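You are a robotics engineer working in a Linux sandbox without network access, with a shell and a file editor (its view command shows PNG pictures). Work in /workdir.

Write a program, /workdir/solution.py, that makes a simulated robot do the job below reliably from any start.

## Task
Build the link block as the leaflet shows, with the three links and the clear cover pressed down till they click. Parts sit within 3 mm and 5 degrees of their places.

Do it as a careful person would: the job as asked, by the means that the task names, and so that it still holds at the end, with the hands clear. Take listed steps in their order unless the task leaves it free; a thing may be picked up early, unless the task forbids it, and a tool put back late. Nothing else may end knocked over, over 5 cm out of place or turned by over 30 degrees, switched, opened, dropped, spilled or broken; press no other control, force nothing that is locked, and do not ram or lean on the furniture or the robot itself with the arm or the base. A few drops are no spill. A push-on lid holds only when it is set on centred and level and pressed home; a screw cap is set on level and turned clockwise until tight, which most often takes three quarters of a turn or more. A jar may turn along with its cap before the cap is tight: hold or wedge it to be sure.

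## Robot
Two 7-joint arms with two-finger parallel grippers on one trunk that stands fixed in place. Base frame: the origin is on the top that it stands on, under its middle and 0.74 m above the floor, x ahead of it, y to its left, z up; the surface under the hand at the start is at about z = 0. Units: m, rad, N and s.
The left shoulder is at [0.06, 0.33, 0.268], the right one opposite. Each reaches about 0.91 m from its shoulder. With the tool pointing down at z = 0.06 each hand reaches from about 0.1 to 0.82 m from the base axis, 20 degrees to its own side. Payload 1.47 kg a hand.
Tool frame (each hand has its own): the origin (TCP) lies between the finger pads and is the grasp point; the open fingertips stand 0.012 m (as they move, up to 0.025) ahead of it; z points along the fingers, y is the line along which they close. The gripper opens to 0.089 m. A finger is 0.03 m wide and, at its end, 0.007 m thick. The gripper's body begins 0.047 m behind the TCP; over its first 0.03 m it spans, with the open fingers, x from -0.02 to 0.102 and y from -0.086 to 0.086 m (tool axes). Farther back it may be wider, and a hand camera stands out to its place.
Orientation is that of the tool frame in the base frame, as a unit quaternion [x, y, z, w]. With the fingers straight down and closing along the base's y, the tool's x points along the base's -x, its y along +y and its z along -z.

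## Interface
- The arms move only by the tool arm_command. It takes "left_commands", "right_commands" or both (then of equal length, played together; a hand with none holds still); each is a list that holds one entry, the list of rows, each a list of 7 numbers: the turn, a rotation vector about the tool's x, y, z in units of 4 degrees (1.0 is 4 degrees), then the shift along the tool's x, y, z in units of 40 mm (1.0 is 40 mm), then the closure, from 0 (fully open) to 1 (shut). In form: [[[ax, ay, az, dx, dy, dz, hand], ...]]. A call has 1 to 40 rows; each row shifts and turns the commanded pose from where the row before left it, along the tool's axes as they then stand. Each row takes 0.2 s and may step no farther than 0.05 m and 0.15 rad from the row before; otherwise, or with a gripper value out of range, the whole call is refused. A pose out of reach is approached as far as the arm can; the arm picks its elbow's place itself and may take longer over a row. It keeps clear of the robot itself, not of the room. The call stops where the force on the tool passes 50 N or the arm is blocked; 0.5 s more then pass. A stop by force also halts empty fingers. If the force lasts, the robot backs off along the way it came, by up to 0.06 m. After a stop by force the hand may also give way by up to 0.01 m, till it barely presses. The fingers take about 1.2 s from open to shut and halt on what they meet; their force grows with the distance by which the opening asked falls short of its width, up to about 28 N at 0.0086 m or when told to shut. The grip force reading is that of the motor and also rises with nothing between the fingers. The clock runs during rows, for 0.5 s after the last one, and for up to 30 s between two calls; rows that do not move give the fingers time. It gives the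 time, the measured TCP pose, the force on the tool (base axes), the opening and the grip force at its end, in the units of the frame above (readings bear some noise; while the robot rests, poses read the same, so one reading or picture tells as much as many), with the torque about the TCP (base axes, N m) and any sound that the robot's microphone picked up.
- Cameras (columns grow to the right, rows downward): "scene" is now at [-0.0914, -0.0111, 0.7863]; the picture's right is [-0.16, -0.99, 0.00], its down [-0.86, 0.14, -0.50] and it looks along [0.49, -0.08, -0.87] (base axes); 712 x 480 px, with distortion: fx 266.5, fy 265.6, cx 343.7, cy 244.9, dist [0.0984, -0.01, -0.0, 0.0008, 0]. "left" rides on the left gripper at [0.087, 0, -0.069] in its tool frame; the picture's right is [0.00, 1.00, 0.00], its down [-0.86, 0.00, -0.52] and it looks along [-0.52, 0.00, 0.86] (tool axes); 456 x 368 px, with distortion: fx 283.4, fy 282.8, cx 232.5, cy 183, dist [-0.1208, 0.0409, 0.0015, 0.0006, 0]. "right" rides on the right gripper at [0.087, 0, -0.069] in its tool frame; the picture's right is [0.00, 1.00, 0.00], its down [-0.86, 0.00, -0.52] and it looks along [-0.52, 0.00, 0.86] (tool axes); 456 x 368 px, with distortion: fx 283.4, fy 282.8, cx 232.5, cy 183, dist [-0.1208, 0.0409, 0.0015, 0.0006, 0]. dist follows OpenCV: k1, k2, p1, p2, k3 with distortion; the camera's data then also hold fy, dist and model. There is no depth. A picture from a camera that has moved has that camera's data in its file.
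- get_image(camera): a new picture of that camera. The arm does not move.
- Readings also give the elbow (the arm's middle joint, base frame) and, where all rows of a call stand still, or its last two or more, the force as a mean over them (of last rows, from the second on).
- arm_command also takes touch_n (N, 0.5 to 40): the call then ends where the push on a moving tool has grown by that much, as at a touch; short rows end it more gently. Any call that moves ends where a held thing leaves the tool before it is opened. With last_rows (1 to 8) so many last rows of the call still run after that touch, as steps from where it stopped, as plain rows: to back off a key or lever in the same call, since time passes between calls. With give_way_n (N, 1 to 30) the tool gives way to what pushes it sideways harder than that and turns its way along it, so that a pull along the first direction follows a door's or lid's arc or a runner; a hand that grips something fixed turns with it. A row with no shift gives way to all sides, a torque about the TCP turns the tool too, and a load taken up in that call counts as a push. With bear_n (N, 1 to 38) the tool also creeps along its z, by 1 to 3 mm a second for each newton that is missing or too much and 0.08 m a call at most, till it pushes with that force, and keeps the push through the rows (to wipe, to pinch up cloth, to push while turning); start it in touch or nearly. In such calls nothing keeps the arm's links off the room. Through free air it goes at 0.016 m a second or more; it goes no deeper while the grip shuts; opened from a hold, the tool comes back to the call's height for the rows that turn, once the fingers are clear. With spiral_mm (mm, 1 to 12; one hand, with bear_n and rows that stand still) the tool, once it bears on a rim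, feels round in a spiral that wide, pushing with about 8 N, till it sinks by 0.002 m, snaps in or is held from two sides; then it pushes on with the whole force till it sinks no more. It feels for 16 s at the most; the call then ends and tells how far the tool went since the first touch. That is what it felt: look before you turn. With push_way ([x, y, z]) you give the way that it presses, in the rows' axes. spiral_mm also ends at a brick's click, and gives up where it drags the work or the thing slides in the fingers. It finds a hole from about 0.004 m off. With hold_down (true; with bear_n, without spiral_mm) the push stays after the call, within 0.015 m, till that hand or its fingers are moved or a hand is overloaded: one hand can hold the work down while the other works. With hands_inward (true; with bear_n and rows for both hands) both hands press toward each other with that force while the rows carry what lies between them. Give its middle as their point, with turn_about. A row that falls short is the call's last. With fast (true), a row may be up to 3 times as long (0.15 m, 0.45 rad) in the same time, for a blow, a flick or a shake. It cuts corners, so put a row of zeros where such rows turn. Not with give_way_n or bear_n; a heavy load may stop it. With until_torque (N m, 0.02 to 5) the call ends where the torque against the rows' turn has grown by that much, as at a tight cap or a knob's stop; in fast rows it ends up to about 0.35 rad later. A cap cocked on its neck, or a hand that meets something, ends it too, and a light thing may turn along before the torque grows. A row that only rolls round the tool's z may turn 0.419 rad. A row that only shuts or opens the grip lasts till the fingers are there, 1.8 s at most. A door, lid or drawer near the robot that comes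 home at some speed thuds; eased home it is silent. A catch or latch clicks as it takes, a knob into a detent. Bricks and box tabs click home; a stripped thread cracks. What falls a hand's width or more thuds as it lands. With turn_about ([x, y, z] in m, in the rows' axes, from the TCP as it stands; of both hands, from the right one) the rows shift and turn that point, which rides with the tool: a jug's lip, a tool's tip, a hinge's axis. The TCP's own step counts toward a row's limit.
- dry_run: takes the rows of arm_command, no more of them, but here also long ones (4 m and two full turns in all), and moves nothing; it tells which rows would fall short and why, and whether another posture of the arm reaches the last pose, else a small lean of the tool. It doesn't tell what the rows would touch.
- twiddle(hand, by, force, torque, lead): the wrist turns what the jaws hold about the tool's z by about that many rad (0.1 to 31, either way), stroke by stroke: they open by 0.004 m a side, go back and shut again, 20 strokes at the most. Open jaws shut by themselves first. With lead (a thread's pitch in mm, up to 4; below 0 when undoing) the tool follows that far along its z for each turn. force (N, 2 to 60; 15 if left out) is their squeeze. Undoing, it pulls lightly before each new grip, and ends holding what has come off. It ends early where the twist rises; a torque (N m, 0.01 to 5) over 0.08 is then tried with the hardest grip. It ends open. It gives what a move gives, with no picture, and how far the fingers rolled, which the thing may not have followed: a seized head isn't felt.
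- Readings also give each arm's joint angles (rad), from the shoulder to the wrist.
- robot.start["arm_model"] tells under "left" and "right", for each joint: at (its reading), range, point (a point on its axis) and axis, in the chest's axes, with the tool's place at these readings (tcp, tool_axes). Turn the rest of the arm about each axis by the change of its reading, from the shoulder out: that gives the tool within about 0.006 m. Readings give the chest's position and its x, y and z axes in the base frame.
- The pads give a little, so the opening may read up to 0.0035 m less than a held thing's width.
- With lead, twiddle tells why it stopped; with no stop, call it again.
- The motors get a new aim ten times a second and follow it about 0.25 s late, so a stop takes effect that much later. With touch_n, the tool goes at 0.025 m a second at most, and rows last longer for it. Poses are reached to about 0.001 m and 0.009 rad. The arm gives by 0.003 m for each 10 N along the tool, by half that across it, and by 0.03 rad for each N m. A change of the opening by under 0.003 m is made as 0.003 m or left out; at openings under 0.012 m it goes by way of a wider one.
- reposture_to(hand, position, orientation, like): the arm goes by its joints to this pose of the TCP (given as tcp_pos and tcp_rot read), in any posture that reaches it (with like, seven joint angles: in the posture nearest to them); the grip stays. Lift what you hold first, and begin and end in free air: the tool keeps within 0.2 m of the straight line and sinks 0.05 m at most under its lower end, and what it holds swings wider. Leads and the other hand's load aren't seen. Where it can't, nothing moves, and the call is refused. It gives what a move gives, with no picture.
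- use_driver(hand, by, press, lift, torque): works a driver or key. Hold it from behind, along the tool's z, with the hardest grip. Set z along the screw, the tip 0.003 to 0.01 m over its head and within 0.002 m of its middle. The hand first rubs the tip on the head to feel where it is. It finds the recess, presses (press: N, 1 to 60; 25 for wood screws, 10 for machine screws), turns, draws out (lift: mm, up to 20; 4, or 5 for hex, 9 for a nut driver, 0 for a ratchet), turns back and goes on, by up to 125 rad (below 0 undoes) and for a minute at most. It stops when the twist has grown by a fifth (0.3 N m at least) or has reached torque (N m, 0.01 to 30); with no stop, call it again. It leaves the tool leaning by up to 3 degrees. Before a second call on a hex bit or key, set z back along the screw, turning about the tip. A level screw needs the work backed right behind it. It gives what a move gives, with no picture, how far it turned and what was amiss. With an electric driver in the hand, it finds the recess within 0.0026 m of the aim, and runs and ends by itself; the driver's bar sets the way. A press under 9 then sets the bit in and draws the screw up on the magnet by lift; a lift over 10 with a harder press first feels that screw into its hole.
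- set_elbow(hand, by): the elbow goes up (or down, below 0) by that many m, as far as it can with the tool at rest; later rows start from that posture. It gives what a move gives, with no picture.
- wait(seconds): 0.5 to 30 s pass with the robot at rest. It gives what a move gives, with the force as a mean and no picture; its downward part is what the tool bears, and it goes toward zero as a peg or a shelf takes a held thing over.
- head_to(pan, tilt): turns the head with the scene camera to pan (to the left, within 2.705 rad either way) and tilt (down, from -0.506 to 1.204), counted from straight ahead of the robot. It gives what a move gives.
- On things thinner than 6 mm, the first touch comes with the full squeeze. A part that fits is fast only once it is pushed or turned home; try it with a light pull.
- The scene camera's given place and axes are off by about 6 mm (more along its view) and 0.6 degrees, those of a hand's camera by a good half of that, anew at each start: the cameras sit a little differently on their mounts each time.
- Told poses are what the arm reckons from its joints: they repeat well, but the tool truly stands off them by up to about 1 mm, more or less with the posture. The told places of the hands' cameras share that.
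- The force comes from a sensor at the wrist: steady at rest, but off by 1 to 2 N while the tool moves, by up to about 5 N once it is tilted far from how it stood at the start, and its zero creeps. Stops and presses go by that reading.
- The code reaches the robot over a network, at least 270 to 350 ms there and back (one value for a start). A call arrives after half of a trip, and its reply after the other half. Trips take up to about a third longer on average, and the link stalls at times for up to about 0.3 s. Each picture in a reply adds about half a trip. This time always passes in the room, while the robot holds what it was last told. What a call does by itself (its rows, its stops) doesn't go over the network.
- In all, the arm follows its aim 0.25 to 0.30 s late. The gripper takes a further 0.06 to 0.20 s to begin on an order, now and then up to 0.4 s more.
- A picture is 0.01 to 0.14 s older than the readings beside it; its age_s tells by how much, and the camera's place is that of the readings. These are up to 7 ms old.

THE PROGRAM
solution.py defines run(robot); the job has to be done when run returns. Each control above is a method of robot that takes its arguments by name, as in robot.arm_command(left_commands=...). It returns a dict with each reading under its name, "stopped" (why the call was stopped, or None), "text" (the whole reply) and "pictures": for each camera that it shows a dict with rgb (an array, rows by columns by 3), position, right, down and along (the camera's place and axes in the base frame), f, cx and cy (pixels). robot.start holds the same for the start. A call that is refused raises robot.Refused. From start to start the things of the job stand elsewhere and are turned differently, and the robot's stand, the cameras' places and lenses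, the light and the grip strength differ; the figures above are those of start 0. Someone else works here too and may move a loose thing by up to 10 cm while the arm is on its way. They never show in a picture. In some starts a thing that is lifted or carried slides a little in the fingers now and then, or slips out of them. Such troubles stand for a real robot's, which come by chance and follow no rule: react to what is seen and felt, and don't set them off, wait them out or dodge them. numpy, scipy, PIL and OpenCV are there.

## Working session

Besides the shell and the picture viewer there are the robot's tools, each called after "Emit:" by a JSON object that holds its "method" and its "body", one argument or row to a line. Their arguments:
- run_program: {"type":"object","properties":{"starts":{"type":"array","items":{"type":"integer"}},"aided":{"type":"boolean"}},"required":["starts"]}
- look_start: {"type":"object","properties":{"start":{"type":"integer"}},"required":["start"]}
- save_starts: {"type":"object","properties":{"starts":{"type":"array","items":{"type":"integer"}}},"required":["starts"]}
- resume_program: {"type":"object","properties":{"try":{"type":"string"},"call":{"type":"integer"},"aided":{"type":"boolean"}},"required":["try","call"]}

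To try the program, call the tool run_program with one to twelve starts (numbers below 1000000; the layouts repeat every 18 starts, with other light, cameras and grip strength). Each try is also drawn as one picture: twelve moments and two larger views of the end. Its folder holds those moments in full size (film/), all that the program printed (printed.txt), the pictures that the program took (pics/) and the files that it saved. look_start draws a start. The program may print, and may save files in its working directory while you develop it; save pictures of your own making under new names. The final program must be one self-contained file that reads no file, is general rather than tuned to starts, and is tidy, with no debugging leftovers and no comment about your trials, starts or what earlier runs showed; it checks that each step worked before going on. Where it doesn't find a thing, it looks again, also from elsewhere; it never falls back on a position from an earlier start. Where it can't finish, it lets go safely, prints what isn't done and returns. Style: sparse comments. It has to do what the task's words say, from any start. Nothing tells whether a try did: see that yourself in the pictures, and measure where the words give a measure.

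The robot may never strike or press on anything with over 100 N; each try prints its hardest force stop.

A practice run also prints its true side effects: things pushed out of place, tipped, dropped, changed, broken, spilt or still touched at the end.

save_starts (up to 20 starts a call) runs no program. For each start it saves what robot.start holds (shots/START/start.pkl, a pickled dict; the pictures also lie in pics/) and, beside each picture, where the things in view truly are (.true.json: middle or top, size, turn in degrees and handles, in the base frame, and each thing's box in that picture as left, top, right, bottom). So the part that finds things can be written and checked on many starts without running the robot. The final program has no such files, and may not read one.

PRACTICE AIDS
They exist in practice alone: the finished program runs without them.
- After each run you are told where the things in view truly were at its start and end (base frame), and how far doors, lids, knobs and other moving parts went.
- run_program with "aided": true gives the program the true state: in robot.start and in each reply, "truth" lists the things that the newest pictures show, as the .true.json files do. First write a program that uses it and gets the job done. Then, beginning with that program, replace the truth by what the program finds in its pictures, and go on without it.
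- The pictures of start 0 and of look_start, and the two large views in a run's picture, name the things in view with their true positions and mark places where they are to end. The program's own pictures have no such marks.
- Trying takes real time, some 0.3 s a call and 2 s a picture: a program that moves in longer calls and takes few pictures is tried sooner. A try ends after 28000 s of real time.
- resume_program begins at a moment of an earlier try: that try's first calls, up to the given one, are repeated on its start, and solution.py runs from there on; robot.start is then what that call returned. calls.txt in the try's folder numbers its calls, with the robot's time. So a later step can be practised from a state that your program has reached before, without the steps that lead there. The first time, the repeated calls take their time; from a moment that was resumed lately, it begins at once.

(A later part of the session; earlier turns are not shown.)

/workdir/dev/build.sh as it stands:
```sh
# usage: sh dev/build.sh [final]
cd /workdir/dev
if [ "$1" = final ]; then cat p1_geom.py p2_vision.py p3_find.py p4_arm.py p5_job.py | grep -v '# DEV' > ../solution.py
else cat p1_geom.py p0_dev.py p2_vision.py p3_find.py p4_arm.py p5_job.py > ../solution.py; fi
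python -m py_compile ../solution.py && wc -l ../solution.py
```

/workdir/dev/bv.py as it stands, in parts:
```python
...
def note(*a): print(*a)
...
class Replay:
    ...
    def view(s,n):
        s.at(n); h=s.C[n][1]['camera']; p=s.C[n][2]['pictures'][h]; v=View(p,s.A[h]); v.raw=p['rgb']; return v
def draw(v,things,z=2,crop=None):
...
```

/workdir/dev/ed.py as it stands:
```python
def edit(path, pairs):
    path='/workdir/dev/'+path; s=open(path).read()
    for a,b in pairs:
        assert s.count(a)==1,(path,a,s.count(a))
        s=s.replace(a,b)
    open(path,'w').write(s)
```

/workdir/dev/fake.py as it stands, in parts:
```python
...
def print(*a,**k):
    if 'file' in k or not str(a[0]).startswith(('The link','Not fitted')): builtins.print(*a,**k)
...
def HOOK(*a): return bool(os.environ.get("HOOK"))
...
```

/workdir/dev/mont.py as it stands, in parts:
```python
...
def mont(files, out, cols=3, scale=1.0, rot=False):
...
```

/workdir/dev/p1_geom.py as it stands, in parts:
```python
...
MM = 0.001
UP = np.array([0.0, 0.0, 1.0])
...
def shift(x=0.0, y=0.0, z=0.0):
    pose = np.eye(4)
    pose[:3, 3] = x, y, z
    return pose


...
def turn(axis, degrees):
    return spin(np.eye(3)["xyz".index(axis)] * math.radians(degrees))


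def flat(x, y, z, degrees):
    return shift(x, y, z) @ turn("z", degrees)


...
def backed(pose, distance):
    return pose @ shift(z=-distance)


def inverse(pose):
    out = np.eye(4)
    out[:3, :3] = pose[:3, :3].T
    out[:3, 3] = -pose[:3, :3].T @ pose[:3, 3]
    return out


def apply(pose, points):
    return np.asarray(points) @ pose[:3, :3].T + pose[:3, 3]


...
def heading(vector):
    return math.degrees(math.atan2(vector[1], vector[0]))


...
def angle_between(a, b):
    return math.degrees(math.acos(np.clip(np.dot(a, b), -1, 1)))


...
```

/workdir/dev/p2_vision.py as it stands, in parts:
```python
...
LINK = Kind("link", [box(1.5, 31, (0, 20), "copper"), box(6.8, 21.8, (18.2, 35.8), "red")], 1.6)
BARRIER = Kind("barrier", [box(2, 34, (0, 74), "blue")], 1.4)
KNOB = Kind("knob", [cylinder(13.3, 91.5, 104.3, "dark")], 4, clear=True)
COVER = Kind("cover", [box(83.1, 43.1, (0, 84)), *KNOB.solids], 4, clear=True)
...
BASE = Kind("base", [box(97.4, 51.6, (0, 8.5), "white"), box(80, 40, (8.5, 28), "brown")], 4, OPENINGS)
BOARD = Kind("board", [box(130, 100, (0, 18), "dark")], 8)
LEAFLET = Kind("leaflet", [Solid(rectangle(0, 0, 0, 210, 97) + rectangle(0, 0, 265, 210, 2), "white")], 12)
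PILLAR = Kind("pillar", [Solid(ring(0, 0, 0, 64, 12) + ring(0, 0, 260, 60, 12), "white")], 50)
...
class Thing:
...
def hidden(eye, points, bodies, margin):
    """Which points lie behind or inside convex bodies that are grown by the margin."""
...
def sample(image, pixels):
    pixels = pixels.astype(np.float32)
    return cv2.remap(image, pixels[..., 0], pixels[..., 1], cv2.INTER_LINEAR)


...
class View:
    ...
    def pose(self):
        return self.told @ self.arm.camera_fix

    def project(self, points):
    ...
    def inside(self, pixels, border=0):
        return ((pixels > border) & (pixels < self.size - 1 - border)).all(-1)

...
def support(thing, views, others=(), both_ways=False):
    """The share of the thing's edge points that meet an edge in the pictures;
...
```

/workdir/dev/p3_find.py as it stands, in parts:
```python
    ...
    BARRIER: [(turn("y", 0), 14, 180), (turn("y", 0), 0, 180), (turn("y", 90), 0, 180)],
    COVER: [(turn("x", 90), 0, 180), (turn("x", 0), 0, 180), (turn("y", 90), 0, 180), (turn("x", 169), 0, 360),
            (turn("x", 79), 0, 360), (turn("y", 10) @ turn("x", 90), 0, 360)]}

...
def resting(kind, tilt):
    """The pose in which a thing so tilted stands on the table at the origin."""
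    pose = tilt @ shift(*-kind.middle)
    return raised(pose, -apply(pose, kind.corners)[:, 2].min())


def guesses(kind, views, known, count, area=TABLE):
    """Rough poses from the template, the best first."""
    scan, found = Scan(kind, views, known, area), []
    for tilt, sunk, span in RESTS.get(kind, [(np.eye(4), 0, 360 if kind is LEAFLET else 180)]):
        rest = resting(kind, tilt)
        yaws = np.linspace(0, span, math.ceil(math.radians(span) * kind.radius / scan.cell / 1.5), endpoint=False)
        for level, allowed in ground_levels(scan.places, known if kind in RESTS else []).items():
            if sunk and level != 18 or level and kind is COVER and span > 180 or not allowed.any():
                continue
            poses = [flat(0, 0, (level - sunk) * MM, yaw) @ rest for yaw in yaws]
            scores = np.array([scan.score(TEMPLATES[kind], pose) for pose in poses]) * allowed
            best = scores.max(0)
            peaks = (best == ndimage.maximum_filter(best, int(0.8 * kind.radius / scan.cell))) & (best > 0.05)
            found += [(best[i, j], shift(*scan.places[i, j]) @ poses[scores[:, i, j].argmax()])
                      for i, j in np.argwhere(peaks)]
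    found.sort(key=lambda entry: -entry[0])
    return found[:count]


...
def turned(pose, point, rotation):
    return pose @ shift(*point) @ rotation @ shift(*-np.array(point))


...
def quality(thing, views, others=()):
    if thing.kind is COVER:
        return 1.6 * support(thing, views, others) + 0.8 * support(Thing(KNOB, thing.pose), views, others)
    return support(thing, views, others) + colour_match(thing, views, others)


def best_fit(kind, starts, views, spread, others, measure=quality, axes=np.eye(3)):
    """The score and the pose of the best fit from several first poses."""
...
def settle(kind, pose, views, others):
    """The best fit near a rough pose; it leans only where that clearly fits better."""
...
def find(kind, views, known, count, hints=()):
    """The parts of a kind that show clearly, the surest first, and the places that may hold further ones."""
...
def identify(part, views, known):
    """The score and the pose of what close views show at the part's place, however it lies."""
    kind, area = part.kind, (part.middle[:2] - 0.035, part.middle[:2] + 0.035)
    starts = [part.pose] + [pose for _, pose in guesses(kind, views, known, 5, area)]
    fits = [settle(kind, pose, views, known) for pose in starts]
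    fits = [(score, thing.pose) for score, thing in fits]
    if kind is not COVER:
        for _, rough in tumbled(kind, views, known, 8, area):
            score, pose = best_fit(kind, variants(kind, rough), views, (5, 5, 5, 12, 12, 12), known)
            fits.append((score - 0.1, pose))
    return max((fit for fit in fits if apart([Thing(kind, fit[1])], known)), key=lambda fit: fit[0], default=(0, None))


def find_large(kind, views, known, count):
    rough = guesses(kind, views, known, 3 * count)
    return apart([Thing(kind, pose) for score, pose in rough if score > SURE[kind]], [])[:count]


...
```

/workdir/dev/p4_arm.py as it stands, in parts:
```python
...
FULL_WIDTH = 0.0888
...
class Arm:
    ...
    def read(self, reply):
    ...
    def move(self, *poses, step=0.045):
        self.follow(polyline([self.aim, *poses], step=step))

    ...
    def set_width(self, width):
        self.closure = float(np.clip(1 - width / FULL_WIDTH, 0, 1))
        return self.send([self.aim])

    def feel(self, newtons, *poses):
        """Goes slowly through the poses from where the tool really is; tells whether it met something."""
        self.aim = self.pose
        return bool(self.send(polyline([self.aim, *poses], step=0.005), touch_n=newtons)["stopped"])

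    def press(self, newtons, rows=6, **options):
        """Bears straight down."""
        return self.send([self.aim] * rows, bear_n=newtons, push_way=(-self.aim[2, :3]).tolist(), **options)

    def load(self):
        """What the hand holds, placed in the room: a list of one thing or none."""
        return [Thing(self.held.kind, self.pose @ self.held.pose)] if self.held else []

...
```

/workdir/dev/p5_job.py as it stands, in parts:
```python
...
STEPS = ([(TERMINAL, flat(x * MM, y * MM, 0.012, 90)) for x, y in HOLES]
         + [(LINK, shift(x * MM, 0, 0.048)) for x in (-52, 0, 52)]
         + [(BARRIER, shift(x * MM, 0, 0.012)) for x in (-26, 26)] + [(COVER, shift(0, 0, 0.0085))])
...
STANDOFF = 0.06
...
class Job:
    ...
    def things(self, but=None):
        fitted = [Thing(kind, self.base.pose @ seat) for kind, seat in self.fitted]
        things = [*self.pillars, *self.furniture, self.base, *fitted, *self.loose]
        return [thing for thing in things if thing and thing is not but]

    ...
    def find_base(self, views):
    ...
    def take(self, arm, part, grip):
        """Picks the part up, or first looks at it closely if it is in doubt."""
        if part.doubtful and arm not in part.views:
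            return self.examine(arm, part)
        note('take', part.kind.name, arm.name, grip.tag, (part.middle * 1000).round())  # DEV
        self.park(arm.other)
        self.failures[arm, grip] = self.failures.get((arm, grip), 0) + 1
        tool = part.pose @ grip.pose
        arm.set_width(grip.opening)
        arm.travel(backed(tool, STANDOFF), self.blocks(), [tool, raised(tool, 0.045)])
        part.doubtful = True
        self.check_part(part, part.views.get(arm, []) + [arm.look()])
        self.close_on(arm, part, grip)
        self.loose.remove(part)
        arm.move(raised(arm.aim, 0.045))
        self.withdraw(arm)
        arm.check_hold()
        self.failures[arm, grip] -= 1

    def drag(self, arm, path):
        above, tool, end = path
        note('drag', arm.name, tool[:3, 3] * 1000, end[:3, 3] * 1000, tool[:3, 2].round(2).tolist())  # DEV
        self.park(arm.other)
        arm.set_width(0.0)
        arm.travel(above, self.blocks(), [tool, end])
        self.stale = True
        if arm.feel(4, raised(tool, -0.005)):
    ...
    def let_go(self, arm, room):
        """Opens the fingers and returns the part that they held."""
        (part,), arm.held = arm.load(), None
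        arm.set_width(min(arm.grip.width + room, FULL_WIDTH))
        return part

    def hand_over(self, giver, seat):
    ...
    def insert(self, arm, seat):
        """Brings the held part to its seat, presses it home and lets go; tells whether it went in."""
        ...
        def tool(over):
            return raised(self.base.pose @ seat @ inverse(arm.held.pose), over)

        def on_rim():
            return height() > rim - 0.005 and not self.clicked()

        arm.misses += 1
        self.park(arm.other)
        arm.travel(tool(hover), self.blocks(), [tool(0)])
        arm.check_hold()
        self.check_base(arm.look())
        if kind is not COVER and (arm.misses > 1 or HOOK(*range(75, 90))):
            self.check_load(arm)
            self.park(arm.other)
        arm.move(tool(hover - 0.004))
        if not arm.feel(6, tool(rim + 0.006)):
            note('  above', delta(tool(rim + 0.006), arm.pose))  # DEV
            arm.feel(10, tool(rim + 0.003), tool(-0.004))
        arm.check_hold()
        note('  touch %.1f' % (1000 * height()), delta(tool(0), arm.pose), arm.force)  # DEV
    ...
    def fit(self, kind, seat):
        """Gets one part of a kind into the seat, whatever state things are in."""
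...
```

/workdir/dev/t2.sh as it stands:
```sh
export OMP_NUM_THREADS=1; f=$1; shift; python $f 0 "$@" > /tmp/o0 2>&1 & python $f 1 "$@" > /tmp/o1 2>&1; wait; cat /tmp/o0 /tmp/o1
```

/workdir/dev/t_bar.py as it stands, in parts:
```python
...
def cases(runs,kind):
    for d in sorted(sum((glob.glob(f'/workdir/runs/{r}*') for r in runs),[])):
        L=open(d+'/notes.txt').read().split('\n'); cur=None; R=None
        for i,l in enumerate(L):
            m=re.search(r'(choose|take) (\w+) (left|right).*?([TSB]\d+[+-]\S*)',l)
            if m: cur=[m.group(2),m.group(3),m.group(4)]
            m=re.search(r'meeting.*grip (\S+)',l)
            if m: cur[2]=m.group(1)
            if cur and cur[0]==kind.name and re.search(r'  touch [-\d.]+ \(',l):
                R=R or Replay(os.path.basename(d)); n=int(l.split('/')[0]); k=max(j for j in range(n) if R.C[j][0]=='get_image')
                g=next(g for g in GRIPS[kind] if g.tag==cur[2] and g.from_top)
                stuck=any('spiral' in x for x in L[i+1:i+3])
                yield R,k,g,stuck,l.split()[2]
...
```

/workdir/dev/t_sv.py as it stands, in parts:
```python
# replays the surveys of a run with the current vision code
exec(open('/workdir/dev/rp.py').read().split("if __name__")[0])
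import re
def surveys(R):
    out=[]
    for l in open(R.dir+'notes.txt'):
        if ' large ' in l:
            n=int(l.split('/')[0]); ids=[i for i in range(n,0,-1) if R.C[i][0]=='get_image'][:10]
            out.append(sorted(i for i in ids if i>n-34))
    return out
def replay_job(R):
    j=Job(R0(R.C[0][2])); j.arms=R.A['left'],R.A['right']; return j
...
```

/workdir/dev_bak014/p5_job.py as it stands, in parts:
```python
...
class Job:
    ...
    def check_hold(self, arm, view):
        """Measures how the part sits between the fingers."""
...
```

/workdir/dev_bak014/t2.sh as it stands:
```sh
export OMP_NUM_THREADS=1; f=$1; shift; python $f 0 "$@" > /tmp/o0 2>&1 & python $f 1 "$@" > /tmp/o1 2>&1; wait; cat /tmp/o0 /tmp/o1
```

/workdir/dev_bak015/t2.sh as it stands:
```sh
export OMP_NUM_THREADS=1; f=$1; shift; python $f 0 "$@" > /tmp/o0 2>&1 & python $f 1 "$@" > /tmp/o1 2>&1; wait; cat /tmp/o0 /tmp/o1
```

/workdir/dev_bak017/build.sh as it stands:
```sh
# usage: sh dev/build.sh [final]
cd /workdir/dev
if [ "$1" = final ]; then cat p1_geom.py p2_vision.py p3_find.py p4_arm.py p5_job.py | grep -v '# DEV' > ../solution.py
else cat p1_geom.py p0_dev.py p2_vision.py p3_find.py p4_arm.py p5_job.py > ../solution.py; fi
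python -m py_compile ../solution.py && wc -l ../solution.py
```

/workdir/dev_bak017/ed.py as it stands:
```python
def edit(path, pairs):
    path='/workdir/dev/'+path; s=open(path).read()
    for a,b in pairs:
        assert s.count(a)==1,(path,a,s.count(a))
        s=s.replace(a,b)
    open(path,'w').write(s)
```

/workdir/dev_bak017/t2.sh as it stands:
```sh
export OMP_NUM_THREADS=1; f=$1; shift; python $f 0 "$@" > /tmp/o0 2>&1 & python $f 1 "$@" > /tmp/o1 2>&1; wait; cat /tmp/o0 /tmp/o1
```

View /workdir/tmp/v.png

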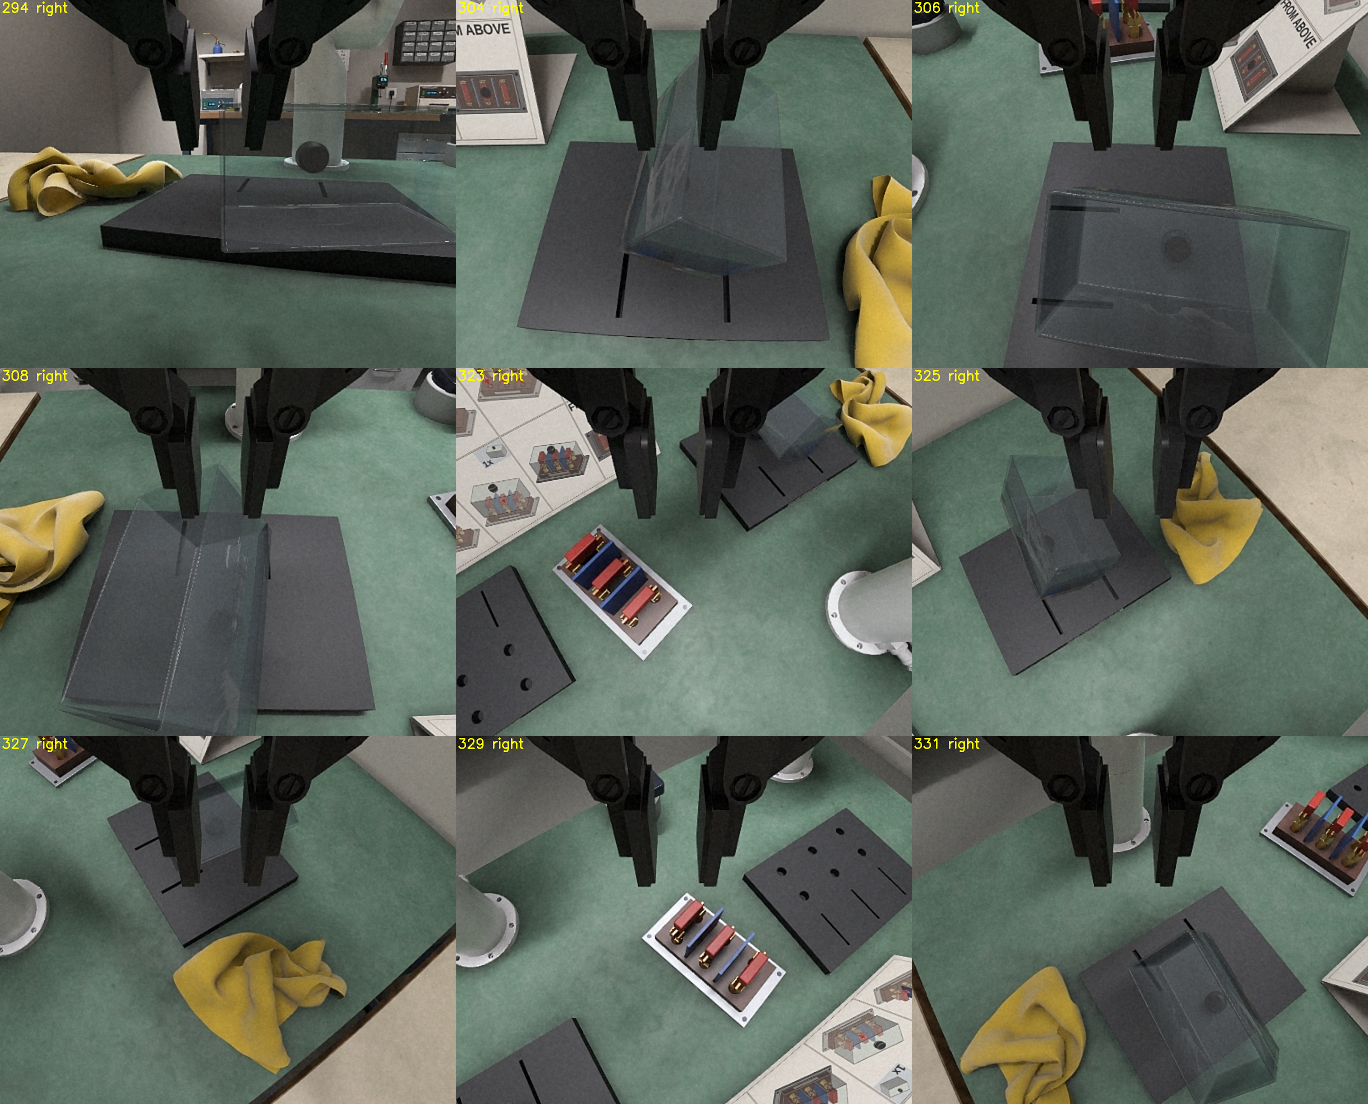

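```bash
cd /workdir && cat > /tmp/e.py <<'EOF'
import sys; sys.path.insert(0,'/workdir/dev')
from ed import edit
edit('p5_job.py',[
("if kind is not COVER and (arm.misses > 1 or HOOK(*range(75, 90))):","if kind in (LINK, BARRIER) and arm.misses > 1:"),
('''        arm.check_hold()
        note('  touch %.1f' % (1000 * (arm.pose[2, 3] - tool[2, 3])))  # DEV
        part = self.let_go(arm, 0.016)
        part.pose = tool @ inverse(arm.pose) @ part.pose
        self.loose.append(part)
        arm.move(backed(arm.aim, STANDOFF))
''','''        arm.check_hold()
        note('  touch %.1f' % (1000 * (arm.pose[2, 3] - tool[2, 3])))  # DEV
        if arm.held.kind is COVER and arm.pose[2, 3] > tool[2, 3] + 0.004:
            arm.press(6)
            note('  press %.1f' % (1000 * (arm.pose[2, 3] - tool[2, 3])))  # DEV
        self.loose.append(Thing(arm.held.kind, tool @ arm.held.pose))
        self.let_go(arm, 0.016)
        arm.feel(3, tool)
        arm.move(backed(arm.aim, STANDOFF))
'''),
('''        """Opens the fingers and returns the part that they held."""
        (part,), arm.held = arm.load(), None
        arm.set_width(min(arm.grip.width + room, FULL_WIDTH))
        return part
''','''        arm.held, arm.aim = None, arm.pose
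        arm.set_width(min(arm.grip.width + room, FULL_WIDTH))
'''),
])
edit('p3_find.py',[
('''    COVER: [(turn("x", 90), 0, 180), (turn("x", 0), 0, 180), (turn("y", 90), 0, 180), (turn("x", 169), 0, 360),
            (turn("x", 79), 0, 360), (turn("y", 10) @ turn("x", 90), 0, 360)]}''',
'''    COVER: ([(turn("x", angle), 0, 180) for angle in (0, 90, 180)] + [(turn("y", 90), 0, 180)]
            + [(turn("x", angle), 0, 360) for angle in (79, 146, 169)]
            + [(turn("y", 164), 0, 360), (turn("y", 10) @ turn("x", 90), 0, 360)])}'''),
("if sunk and level != 18 or level and kind is COVER and span > 180 or not allowed.any():","if sunk and level != 18 or not allowed.any():")])
EOF
python /tmp/e.py && sh dev/build.sh && cat > dev/t_cv.py <<'EOF'
exec(open('/workdir/dev/t_sv.py').read().split("if __name__")[0])
R=Replay('018_start86'); ids=[i for i in range(309,332) if R.C[i][0]=='get_image']; V=[R.view(i) for i in ids]
j=replay_job(R); j.calibrated=True; j.fitted=STEPS[:-1]
j.base=Thing(BASE,flat(.306,-.051,0,-167)); j.find_base(V)
t=time.time(); clear,faint=find(COVER,V,j.things(),1); print(time.time()-t,[(c.score,c.middle*1000,c.pose[2,:3].round(2).tolist()) for c in clear],[f.middle*1000 for f in faint])
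W=[R.view(i) for i in (304,306,308)]
t=time.time(); s,p=identify(Thing(COVER,flat(.36,-.4,.018,0)@resting(COVER,turn('x',90))),W,j.things()); print(time.time()-t,s,apply(p,COVER.middle)*1000,p[2,:3].round(2).tolist())
mont([draw(v,[Thing(COVER,p)]) for v in W],'/workdir/tmp/v.png',3,0.6)
EOF
OMP_NUM_THREADS=1 python dev/t_cv.py; grep -n "aim = \|aim, " dev/p5_job.py | head -20
```

```text
1842 ../solution.py
155:            poses = line(arm.aim, way(arm.aim, distance))
429:        arm.move(raised(arm.aim, 0.045))
442:            arm.send(line(arm.aim, end @ inverse(tool) @ arm.aim, 0.004), bear_n=4, push_way=(-arm.aim[2, :3]).tolist())
449:            arm.move(backed(arm.aim, 0.04))
455:            arm.move(backed(arm.aim, 0.04))
460:        arm.held, arm.aim = None, arm.pose
503:            giver.move(backed(giver.aim, STANDOFF))
563:        arm.move(backed(arm.aim, STANDOFF))
685:            arm.aim = arm.pose
726:            arm.move(backed(arm.aim, STANDOFF))
731:                arm.move(raised(arm.aim, max(0.01, 0.33 - arm.aim[2, 3])))Traceback (most recent call last):
  File "/workdir/dev/t_cv.py", line 1, in <module>
    exec(open('/workdir/dev/t_sv.py').read().split("if __name__")[0])
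    ~~~~^^^^^^^^^^^^^^^^^^^^^^^^^^^^^^^^^^^^^^^^^^^^^^^^^^^^^^^^^^^^^
  File "<string>", line 2
    exec(open('/workdir/dev/rp.py').read().split("
                                                 ^
SyntaxError: unterminated string literal (detected at line 2)
```

View /workdir/tmp/v.png

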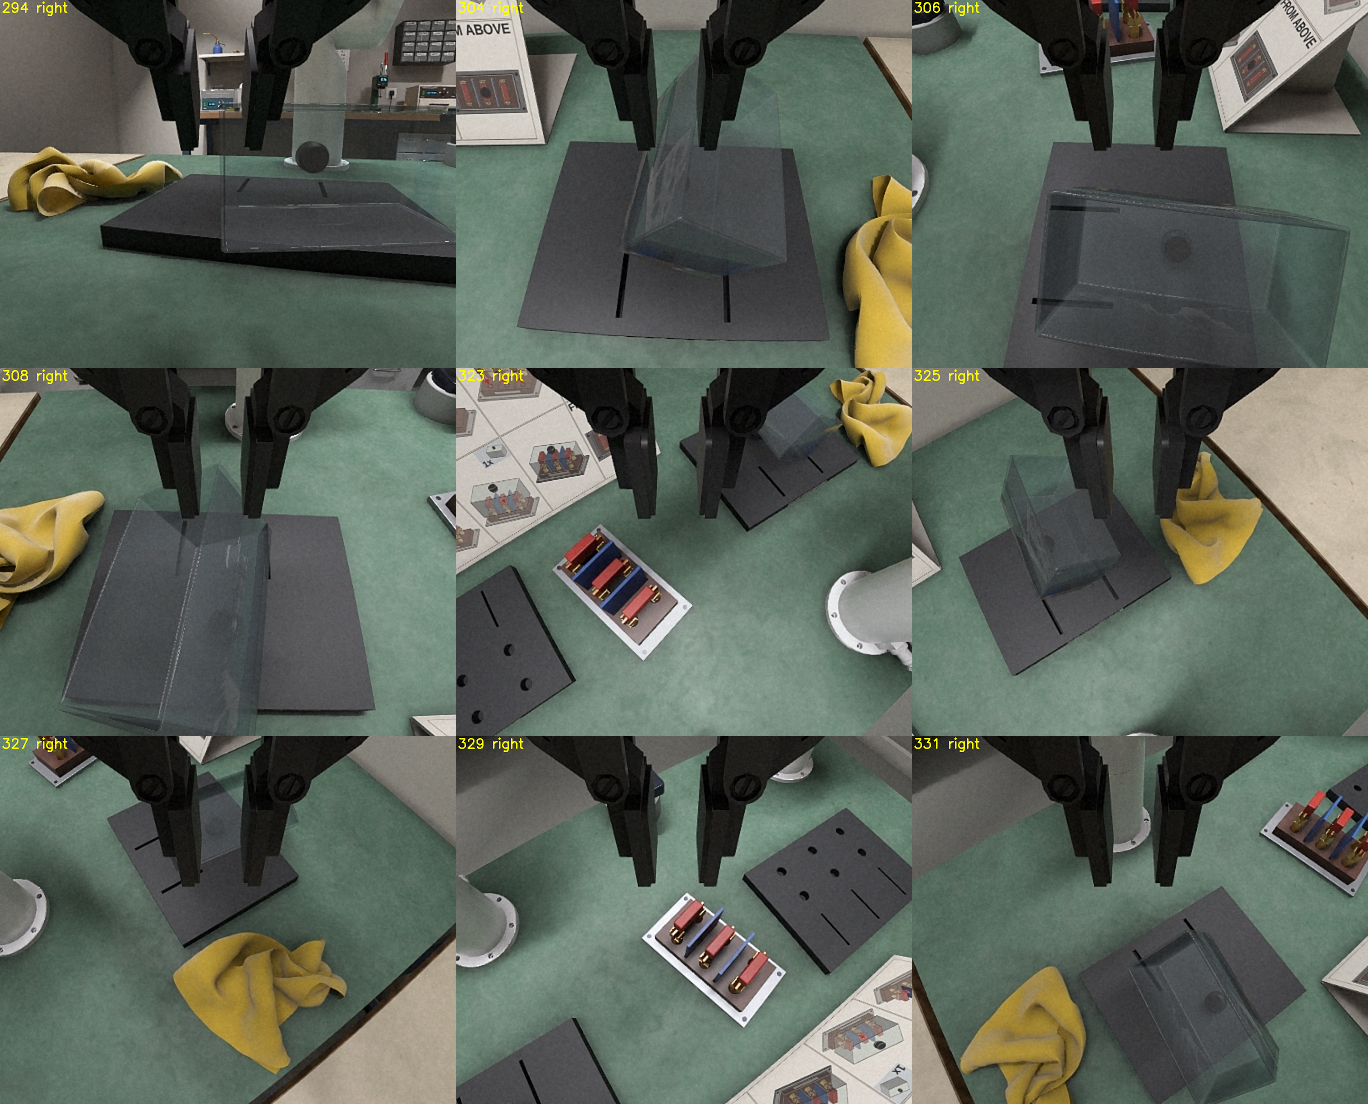

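```bash
cd /workdir && sed -i 's/        arm.held, arm.aim = None, arm.pose/        arm.held = None/' dev/p5_job.py && sh dev/build.sh && sed -i "s/^exec(open('\/workdir\/dev\/t_sv.py').*/exec(open('\/workdir\/dev\/t_sv.py').read().rsplit('if __name__',1)[0])/" dev/t_cv.py && OMP_NUM_THREADS=1 python dev/t_cv.py; sed -n 405,411p runs/018_start86/log.txt | cut -c1-260
```

```text
1842 ../solution.py
  base (-0.9 0.2 0.0|0.0 0.0 -0.0) 0.6
15.63271951675415 [(np.float64(1.2374091494928474), array([ 393.8, -419. ,   75.3]), [0.04, 0.93, 0.36])] [array([ 369. , -313.5,   70.3]), array([278. , 152. ,  61.1])]
1.1360688209533691 0.9748169515794868 [ 388.3 -424.7   57.9] [-0.01, 1.0, 0.03]
405 arm_command {'right_commands': '15 rows sum [-0.01, -0.0, 0.09, 0.0, 0.01, 1.76] c=1.00', 'touch_n': 6} t=1045.2 [302.8 -51.  151.5] q[0.51, -0.24, 0.34, 2.52, 0.11, 0.85, 0.55] w=27.1 F[-0.2  1.1 -2.5] 
406 arm_command {'right_commands': '7 rows sum [-0.01, -0.0, -0.03, 0.01, 0.02, 0.74] c=1.00', 'touch_n': 10} t=1047.6 [304.2 -51.6 127.3] q[0.5, -0.19, 0.35, 2.55, 0.09, 0.77, 0.56] w=27.1 F[-0.3  0.8 -2.1] stopped in row 7 (right hand): the force on the tool
407 arm_command {'right_commands': '6 rows sum [0.0, 0.0, 0.0, 0.0, 0.0, 0.0] c=1.00', 'bear_n': 22, 'push_way': [-0.0, -0.0, 1.0]} t=1049.7 [303.8 -51.3 125.9] q[0.5, -0.19, 0.35, 2.55, 0.09, 0.77, 0.56] w=27.1 F[-8.2 -6.7 20.4] heard: snap
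408 arm_command {'right_commands': '1 rows sum [0.0, 0.0, 0.0, 0.0, 0.0, 0.0] c=0.51'} t=1051.6 [303.8 -51.4 125.9] q[0.5, -0.19, 0.35, 2.55, 0.09, 0.77, 0.56] w=43.2 F[-0.1  0.9 -0.5] 
409 arm_command {'right_commands': '3 rows sum [0.0, 0.0, 0.0, 0.0, 0.63, -1.25] c=0.51'} t=1053.0 [309.8 -76.3 167. ] q[0.49, -0.32, 0.3, 2.54, 0.12, 0.91, 0.48] w=43.2 F[ 0.1  1.  -0.1] 
410 arm_command {'right_commands': '1 rows sum [-0.03, -0.0, -0.0, -0.01, -0.02, -0.22] c=0.51'} t=1054.1 [309.4 -75.5 175.9] q[0.49, -0.34, 0.3, 2.52, 0.12, 0.94, 0.48] w=43.2 F[ 0.1  0.7 -0.7] 
411 arm_command {'right_commands': '12 rows sum [0.01, -0.06, -0.0, -2.94, 12.0, -3.61] c=0.51'} t=1057.5 [ 300.8 -570.1  321.3] q[0.14, -0.66, -0.67, 2.21, -0.39, 1.48, -0.61] w=43.2 F[ 0.1  1.  -0.3] 
```

View /workdir/tmp/v.png

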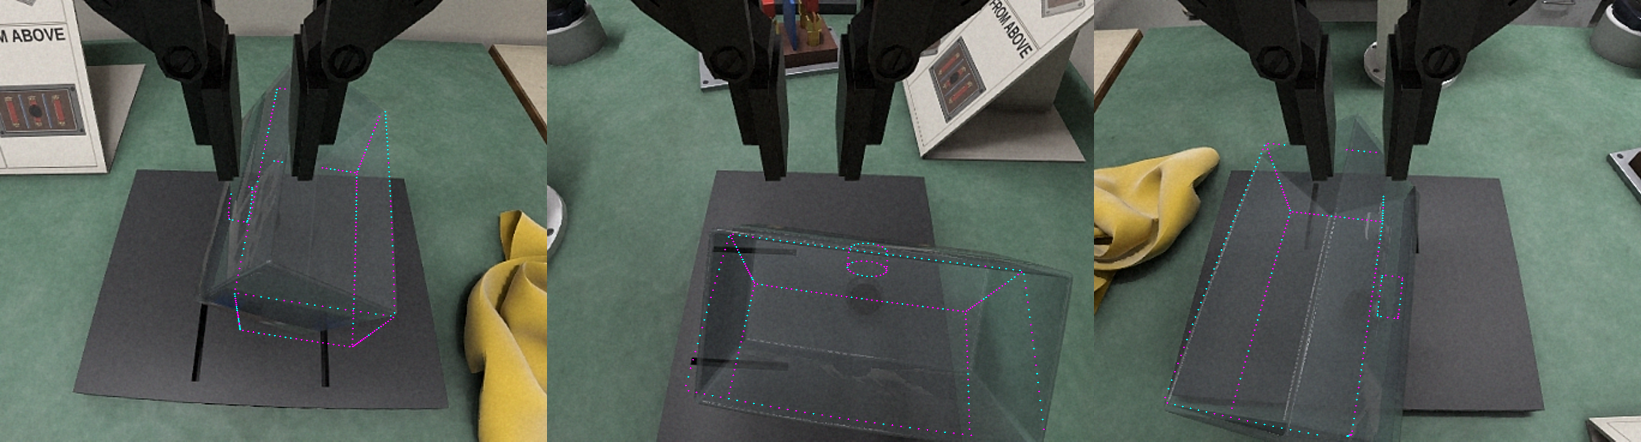

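```bash
cd /workdir && cat > dev/t_cv.py <<'EOF'
exec(open('/workdir/dev/t_sv.py').read().rsplit('if __name__',1)[0])
R=Replay('018_start86'); ids=[i for i in range(309,332) if R.C[i][0]=='get_image']; V=[R.view(i) for i in ids]
j=replay_job(R); j.calibrated=True; j.fitted=STEPS[:-1]
j.base=Thing(BASE,flat(.306,-.051,0,-167)); j.find_base(V)
W=[R.view(i) for i in (304,306,308)]
out=[]
for tilt in range(0,360,15):
    st=[flat(x,y,.018,0)@resting(COVER,turn('x',tilt)) for x in (.38,.395) for y in (-.43,-.415,-.4)]
    s,p=best_fit(COVER,st,W,(8,8,8,8,8,8),j.things()); out.append((s,p))
out.sort(key=lambda o:-o[0])
for s,p in out[:6]: print(round(s,2),round(support(Thing(COVER,p),W,j.things()),2),round(support(Thing(KNOB,p),W,j.things()),2),apply(p,COVER.middle)*1000,p[2,:3].round(2).tolist(),round(heading(p[:3,0])),round(quality(Thing(COVER,p),V,j.things()),2))
for s,p in guesses(COVER,W,j.things(),8,(np.array([.325,-.435]),np.array([.395,-.365]))): print('g',round(s,2),apply(p,COVER.middle)*1000,p[2,:3].round(2).tolist(),round(heading(p[:3,0])))
mont([draw(v,[Thing(COVER,out[0][1])]) for v in W],'/workdir/tmp/v.png',3,0.6)
EOF
OMP_NUM_THREADS=1 python dev/t_cv.py
```

```text
  base (-0.9 0.2 0.0|0.0 0.0 -0.0) 0.6
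0.94 0.39 0.39 [ 379.9 -417.3   78.9] [0.0, -0.87, 0.48] -2 0.88
0.94 0.38 0.42 [ 380.1 -416.    82.6] [-0.04, -0.74, 0.67] 1 0.83
0.93 0.37 0.43 [ 393.7 -402.6   72.3] [0.03, -0.22, -0.98] 0 0.82
0.93 0.37 0.42 [ 394.8 -429.6   64.6] [0.0, -0.97, -0.24] -1 0.91
0.92 0.38 0.39 [ 394.3 -415.    70.3] [0.0, -0.49, -0.87] -2 1.0
0.91 0.35 0.43 [ 378.4 -416.    59.6] [-0.04, -1.0, -0.03] 0 0.89
g 0.22 [ 391.5 -417.5   70.3] [0.0, 0.98, 0.19] 167
g 0.2 [ 384.5 -435.    70.2] [0.0, 0.0, 1.0] 169
g 0.19 [ 328.5 -389.5  101.1] [-1.0, 0.0, 0.0] 6
g 0.18 [ 388.  -424.5   61.1] [0.0, 1.0, 0.0] 169
g 0.18 [ 377.5 -372.    68.7] [0.0, 0.56, -0.83] 0
g 0.18 [ 384.5 -428.    71.7] [0.0, 0.19, -0.98] 165
g 0.18 [ 342.5 -403.5   70.3] [0.0, 0.98, 0.19] 167
g 0.18 [ 395.  -421.    68.7] [0.0, 0.56, -0.83] 173
```

View /workdir/tmp/v.png

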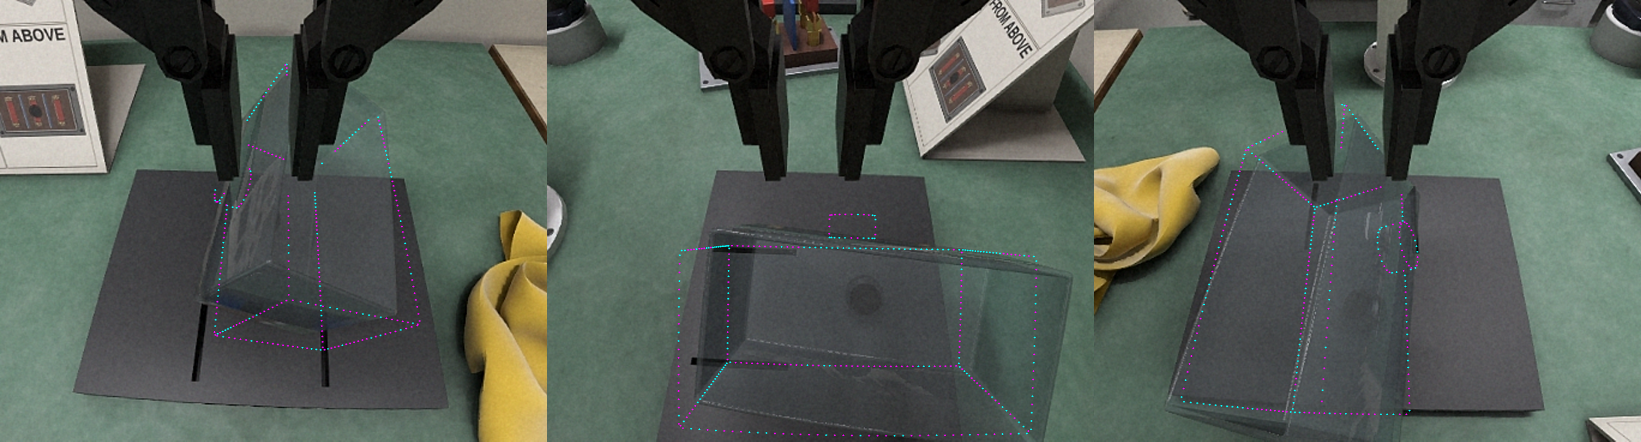

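```bash
cd /workdir && sed -i 's/flat(x,y,.018,0)@resting/flat(x,y,.018,-12)@resting/' dev/t_cv.py && OMP_NUM_THREADS=1 python dev/t_cv.py | head -7
```

```text
  base (-0.9 0.2 0.0|0.0 0.0 -0.0) 0.6
1.21 0.59 0.33 [ 393.1 -415.8   81.5] [-0.01, -0.85, 0.53] -9 1.21
1.18 0.54 0.39 [ 392.5 -418.4   68.9] [-0.02, -0.52, -0.85] -9 1.29
1.12 0.55 0.31 [ 391.4 -430.1   84.4] [-0.02, 0.55, 0.84] -9 1.08
1.09 0.54 0.28 [ 390.4 -432.3   71.4] [-0.01, 0.86, -0.5] -9 1.03
0.95 0.4 0.4 [ 380.7 -415.3   69.5] [-0.02, -0.96, 0.28] -11 0.86
0.93 0.39 0.38 [ 393.4 -415.6   72.7] [-0.0, -0.26, -0.97] -10 0.93
```

View /workdir/tmp/v.png

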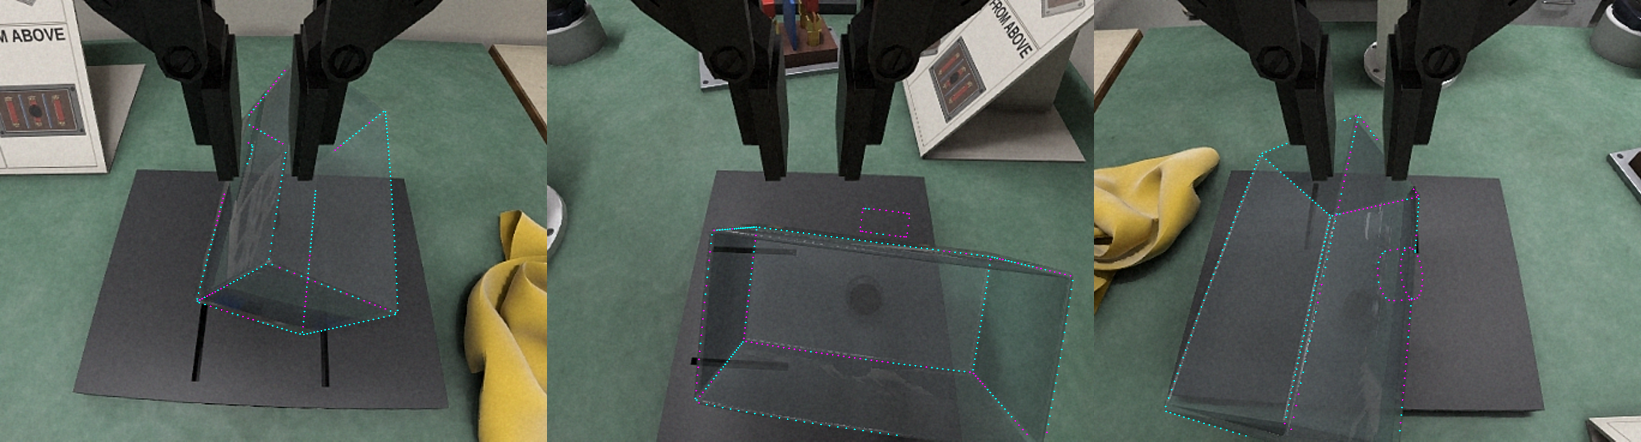

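```bash
cd /workdir && cat > dev/t_cv2.py <<'EOF'
exec(open('/workdir/dev/t_sv.py').read().rsplit('if __name__',1)[0])
def note(*a): pass
out=[]
for d in sorted(glob.glob('/workdir/runs/01[78]*'))[int(sys.argv[1])::2]:
    R=Replay(os.path.basename(d)); j=replay_job(R); j.calibrated=True
    ids=[i for i in range(1,40) if R.C[i][0]=='get_image'][:10]; V=[R.view(i) for i in ids]
    lf=find_large(LEAFLET,V,j.pillars,1); j.base=Thing(BASE,guesses(BASE,V,j.pillars+lf,4)[0][1]); j.find_base(V)
    for l in open(d+'/notes.txt'):
        m=re.search(r'^(\d+)/.*examined cover 3 ([\d.]+) .*\', (\[.*?\])',l)
        if not m: continue
        n=int(m.group(1)); ids=[i for i in range(n,0,-1) if R.C[i][0]=='get_image'][:3]; W=[R.view(i) for i in ids]
        mid=np.array(eval(m.group(3)))*MM
        if n==308 and 'start86' in d:
            s,p=best_fit(COVER,[flat(.393,-.418,.018,-9)@resting(COVER,turn('x',212))],W,(8,8,8,8,8,8),j.things())
        elif float(m.group(2))<1.1: continue
        else: s,p=identify(Thing(COVER,shift(*mid-COVER.middle)),W,j.things())
        out.append((os.path.basename(d),ids,p,[(t.kind.name,t.pose) for t in j.things()]))
pickle.dump(out,open(f'/workdir/tmp/covers{sys.argv[1]}.pkl','wb'))
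EOF
sh dev/t2.sh dev/t_cv2.py; cat > dev/t_cv3.py <<'EOF'
exec(open('/workdir/dev/t_sv.py').read().rsplit('if __name__',1)[0])
K={k.name:k for k in (BASE,BOARD,LEAFLET,PILLAR)}
def knob_contrast(cover, views):
    total=[]
    for view in views:
        centre=apply(cover.pose,KNOB.middle)
        pixels=view.project(apply(cover.pose,KNOB.corners)).astype(np.float32)
        if not view.inside(pixels,3).all() or hidden(view.pose[:3,3],centre[None],view.fingers,0.005)[0]: continue
        outline=cv2.convexHull(pixels)-pixels.mean(0)
        inner,outer=(sample(view.rgb,pixels.mean(0)+f*outline).sum(-1)+24 for f in (0.75,1.3))
        total.append(np.median(np.log(outer/inner)))
    return total
for run,ids,p,th in sum((pickle.load(open(f'/workdir/tmp/covers{i}.pkl','rb')) for i in (0,1)),[]):
    R=Replay(run); W=[R.view(i) for i in ids]; T=[Thing(K[n],q) for n,q in th]; s=''
    for a in (0,90,180,270):
        t=Thing(COVER,turned(p,(0,0,.0425),turn('x',a)))
        s+=' | %.2f '%support(Thing(KNOB,t.pose),W,T)+' '.join('%.2f'%c for c in knob_contrast(t,W))
    print(run[4:],ids[0],'%.2f'%support(Thing(COVER,p),W,T),round(angle_between(p[:3,2],UP)),s)
EOF
python dev/t_cv3.py
```

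```text
start56 318 0.64 90  | 0.53 0.06 0.21 0.26 | 0.13 0.11 0.01 0.04 | 0.27 -0.10 0.02 0.01 | 0.00 -0.00 -0.00 -0.03
start56 352 0.59 90  | 0.52 0.16 0.34 | 0.13 0.08 0.02 | 0.22 -0.10 0.04 | 0.00 -0.01 0.01 -0.01
start56 373 0.54 1  | 0.50 0.53 0.45 1.07 | 0.23 0.06 -0.03 0.13 | 0.00 0.00 -0.01 -0.00 | 0.19 0.19 -0.08 0.12
start63 295 0.61 90  | 0.61 0.47 0.50 0.37 | 0.00 0.00 -0.00 -0.01 | 0.16 0.05 -0.05 0.00 | 0.16 -0.00
start63 358 0.54 0  | 0.56 0.33 0.47 1.21 | 0.22 0.22 -0.08 -0.01 | 0.00 -0.01 -0.01 0.00 | 0.16 -0.02 0.00 0.00
start67 601 0.53 90  | 0.52 0.52 0.25 0.12 | 0.00 -0.01 0.01 0.00 | 0.10 -0.01 0.07 0.00 | 0.09 -0.00 -0.02 0.01
start67 619 0.54 91  | 0.38 0.48 0.01 | 0.00 -0.00 0.00 -0.00 | 0.14 0.01 0.01 | 0.10 -0.00 -0.02 0.00
start67 639 0.55 0  | 0.56 0.36 0.23 1.13 | 0.11 -0.10 -0.01 | 0.00 0.01 -0.00 0.00 | 0.18 0.00 0.01
start75 362 0.53 169  | 0.45 0.14 0.05 0.12 | 0.16 0.00 -0.05 | 0.11 0.03 0.01 | 0.25 -0.01 -0.00
start75 381 0.56 90  | 0.44 0.56 0.05 0.01 | 0.00 -0.01 0.00 0.00 | 0.15 0.01 0.07 | 0.09 0.01 -0.02 0.00
start75 401 0.52 1  | 0.54 0.30 0.08 1.18 | 0.20 0.05 0.05 0.11 | 0.00 0.01 0.00 0.00 | 0.14 0.04 -0.02 0.02
start85 277 0.56 90  | 0.57 0.48 0.27 | 0.00 -0.03 -0.00 0.02 | 0.33 0.12 -0.01 | 0.28 -0.05 0.02
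start85 294 0.60 91  | 0.49 0.50 0.02 | 0.00 -0.01 -0.01 0.01 | 0.29 -0.01 0.05 | 0.29 -0.02 0.01
start85 314 0.54 1  | 0.56 0.48 0.18 1.10 | 0.34 0.13 -0.09 0.11 | 0.00 0.01 -0.01 -0.01 | 0.31 0.02 -0.06 0.11
start58 258 0.57 90  | 0.58 0.09 0.32 0.09 | 0.15 0.02 | 0.24 0.06 -0.02 -0.00 | 0.16 0.04 0.01 0.00
start58 278 0.59 1  | 0.54 0.22 0.15 1.06 | 0.28 0.08 0.03 0.15 | 0.00 0.01 -0.00 0.00 | 0.24 0.03 -0.03 0.07
start64 232 0.62 90  | 0.56 0.52 0.15 0.12 | 0.00 0.02 0.01 0.01 | 0.17 -0.01 -0.02 0.02 | 0.15 -0.03 0.00
start64 251 0.64 90  | 0.47 0.48 0.05 | 0.00 0.00 0.00 -0.00 | 0.20 -0.00 0.14 | 0.19 0.01 -0.02 0.01
start64 271 0.58 0  | 0.57 0.32 0.12 1.05 | 0.25 0.01 0.02 0.24 | 0.00 0.01 -0.00 0.01 | 0.25 0.01 -0.01 0.05
start74 251 0.61 90  | 0.55 0.23 0.30 | 0.20 0.09 0.01 -0.01 | 0.23 -0.06 -0.02 | 0.00 0.00 0.00 -0.02
start74 289 0.61 90  | 0.54 0.20 0.29 | 0.22 0.02 0.03 | 0.22 -0.12 -0.02 | 0.00 -0.01 0.00 -0.01
start74 311 0.53 0  | 0.59 0.51 0.39 1.13 | 0.38 0.08 -0.10 0.20 | 0.00 -0.01 -0.01 0.01 | 0.27 0.16 -0.13 0.09
start82 326 0.61 91  | 0.53 0.32 0.13 0.12 | 0.00 0.01 0.01 0.01 | 0.09 -0.01 -0.02 0.02 | 0.08 -0.02 0.00
start82 344 0.63 90  | 0.49 0.47 0.05 | 0.00 -0.01 -0.00 0.00 | 0.15 -0.01 0.15 | 0.13 0.01 -0.02 -0.00
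start82 364 0.50 0  | 0.62 0.27 0.22 1.04 | 0.20 0.03 0.05 0.11 | 0.00 0.01 0.00 0.00 | 0.20 0.01 -0.01 0.10
start86 291 0.64 90  | 0.61 0.54 0.41 | 0.28 0.03 -0.01 | 0.30 0.01 -0.01 | 0.00 -0.01 0.00 -0.01
start86 308 0.61 147  | 0.45 0.07 0.13 -0.01 | 0.33 0.00 -0.00 | 0.30 -0.01 -0.01 -0.06 | 0.28 -0.00 -0.01 0.01
start86 374 0.70 91  | 0.59 0.32 0.05 0.34 | 0.00 0.00 0.00 0.00 | 0.27 -0.04 0.02 | 0.28 -0.02 0.01
start86 394 0.59 1  | 0.54 0.42 0.09 1.07 | 0.29 0.04 0.03 0.11 | 0.00 0.02 -0.01 -0.01 | 0.36 0.04 -0.02 0.05
```

```bash
cd /workdir && cat > /tmp/e.py <<'EOF'
import sys; sys.path.insert(0,'/workdir/dev')
from ed import edit
edit('p3_find.py',[
('''    starts = [part.pose] + [pose for _, pose in guesses(kind, views, known, 5, area)]
    fits = [settle(kind, pose, views, known) for pose in starts]
    fits = [(score, thing.pose) for score, thing in fits]
''','''    starts = [part.pose] + [pose for _, pose in guesses(kind, views, known, 16 if kind is COVER else 5, area)]
    fits = [settle(kind, pose, views, known) for pose in starts]
    fits.append(settle(kind, max(fits, key=lambda fit: fit[0])[1].pose, views, known))
    fits = [(score, thing.pose) for score, thing in fits]
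''')])
EOF
python /tmp/e.py; sh dev/build.sh; cat > dev/t_cv.py <<'EOF'
exec(open('/workdir/dev/t_sv.py').read().rsplit('if __name__',1)[0])
R=Replay('018_start86'); ids=[i for i in range(309,332) if R.C[i][0]=='get_image']; V=[R.view(i) for i in ids]
j=replay_job(R); j.calibrated=True; j.fitted=STEPS[:-1]
j.base=Thing(BASE,flat(.306,-.051,0,-167)); j.find_base(V)
W=[R.view(i) for i in (304,306,308)]
for x,y in ((.36,-.4),(.394,-.419),(.41,-.44)):
    t=time.time(); s,p=identify(Thing(COVER,flat(x,y,.018,0)@resting(COVER,turn('x',90))),W,j.things()); print(time.time()-t,s,apply(p,COVER.middle)*1000,p[2,:3].round(2).tolist())
EOF
OMP_NUM_THREADS=1 python dev/t_cv.py
```

```text
1843 ../solution.py
  base (-0.9 0.2 0.0|0.0 0.0 -0.0) 0.6
2.1065399646759033 1.3489467685518508 [ 392.2 -418.8   69.2] [0.0, 0.55, -0.84]
1.8365604877471924 1.3440630773058564 [ 392.3 -418.8   69.2] [0.0, 0.55, -0.84]
2.0253419876098633 1.351485540883282 [ 392.  -418.8   69.3] [-0.0, 0.55, -0.84]
```

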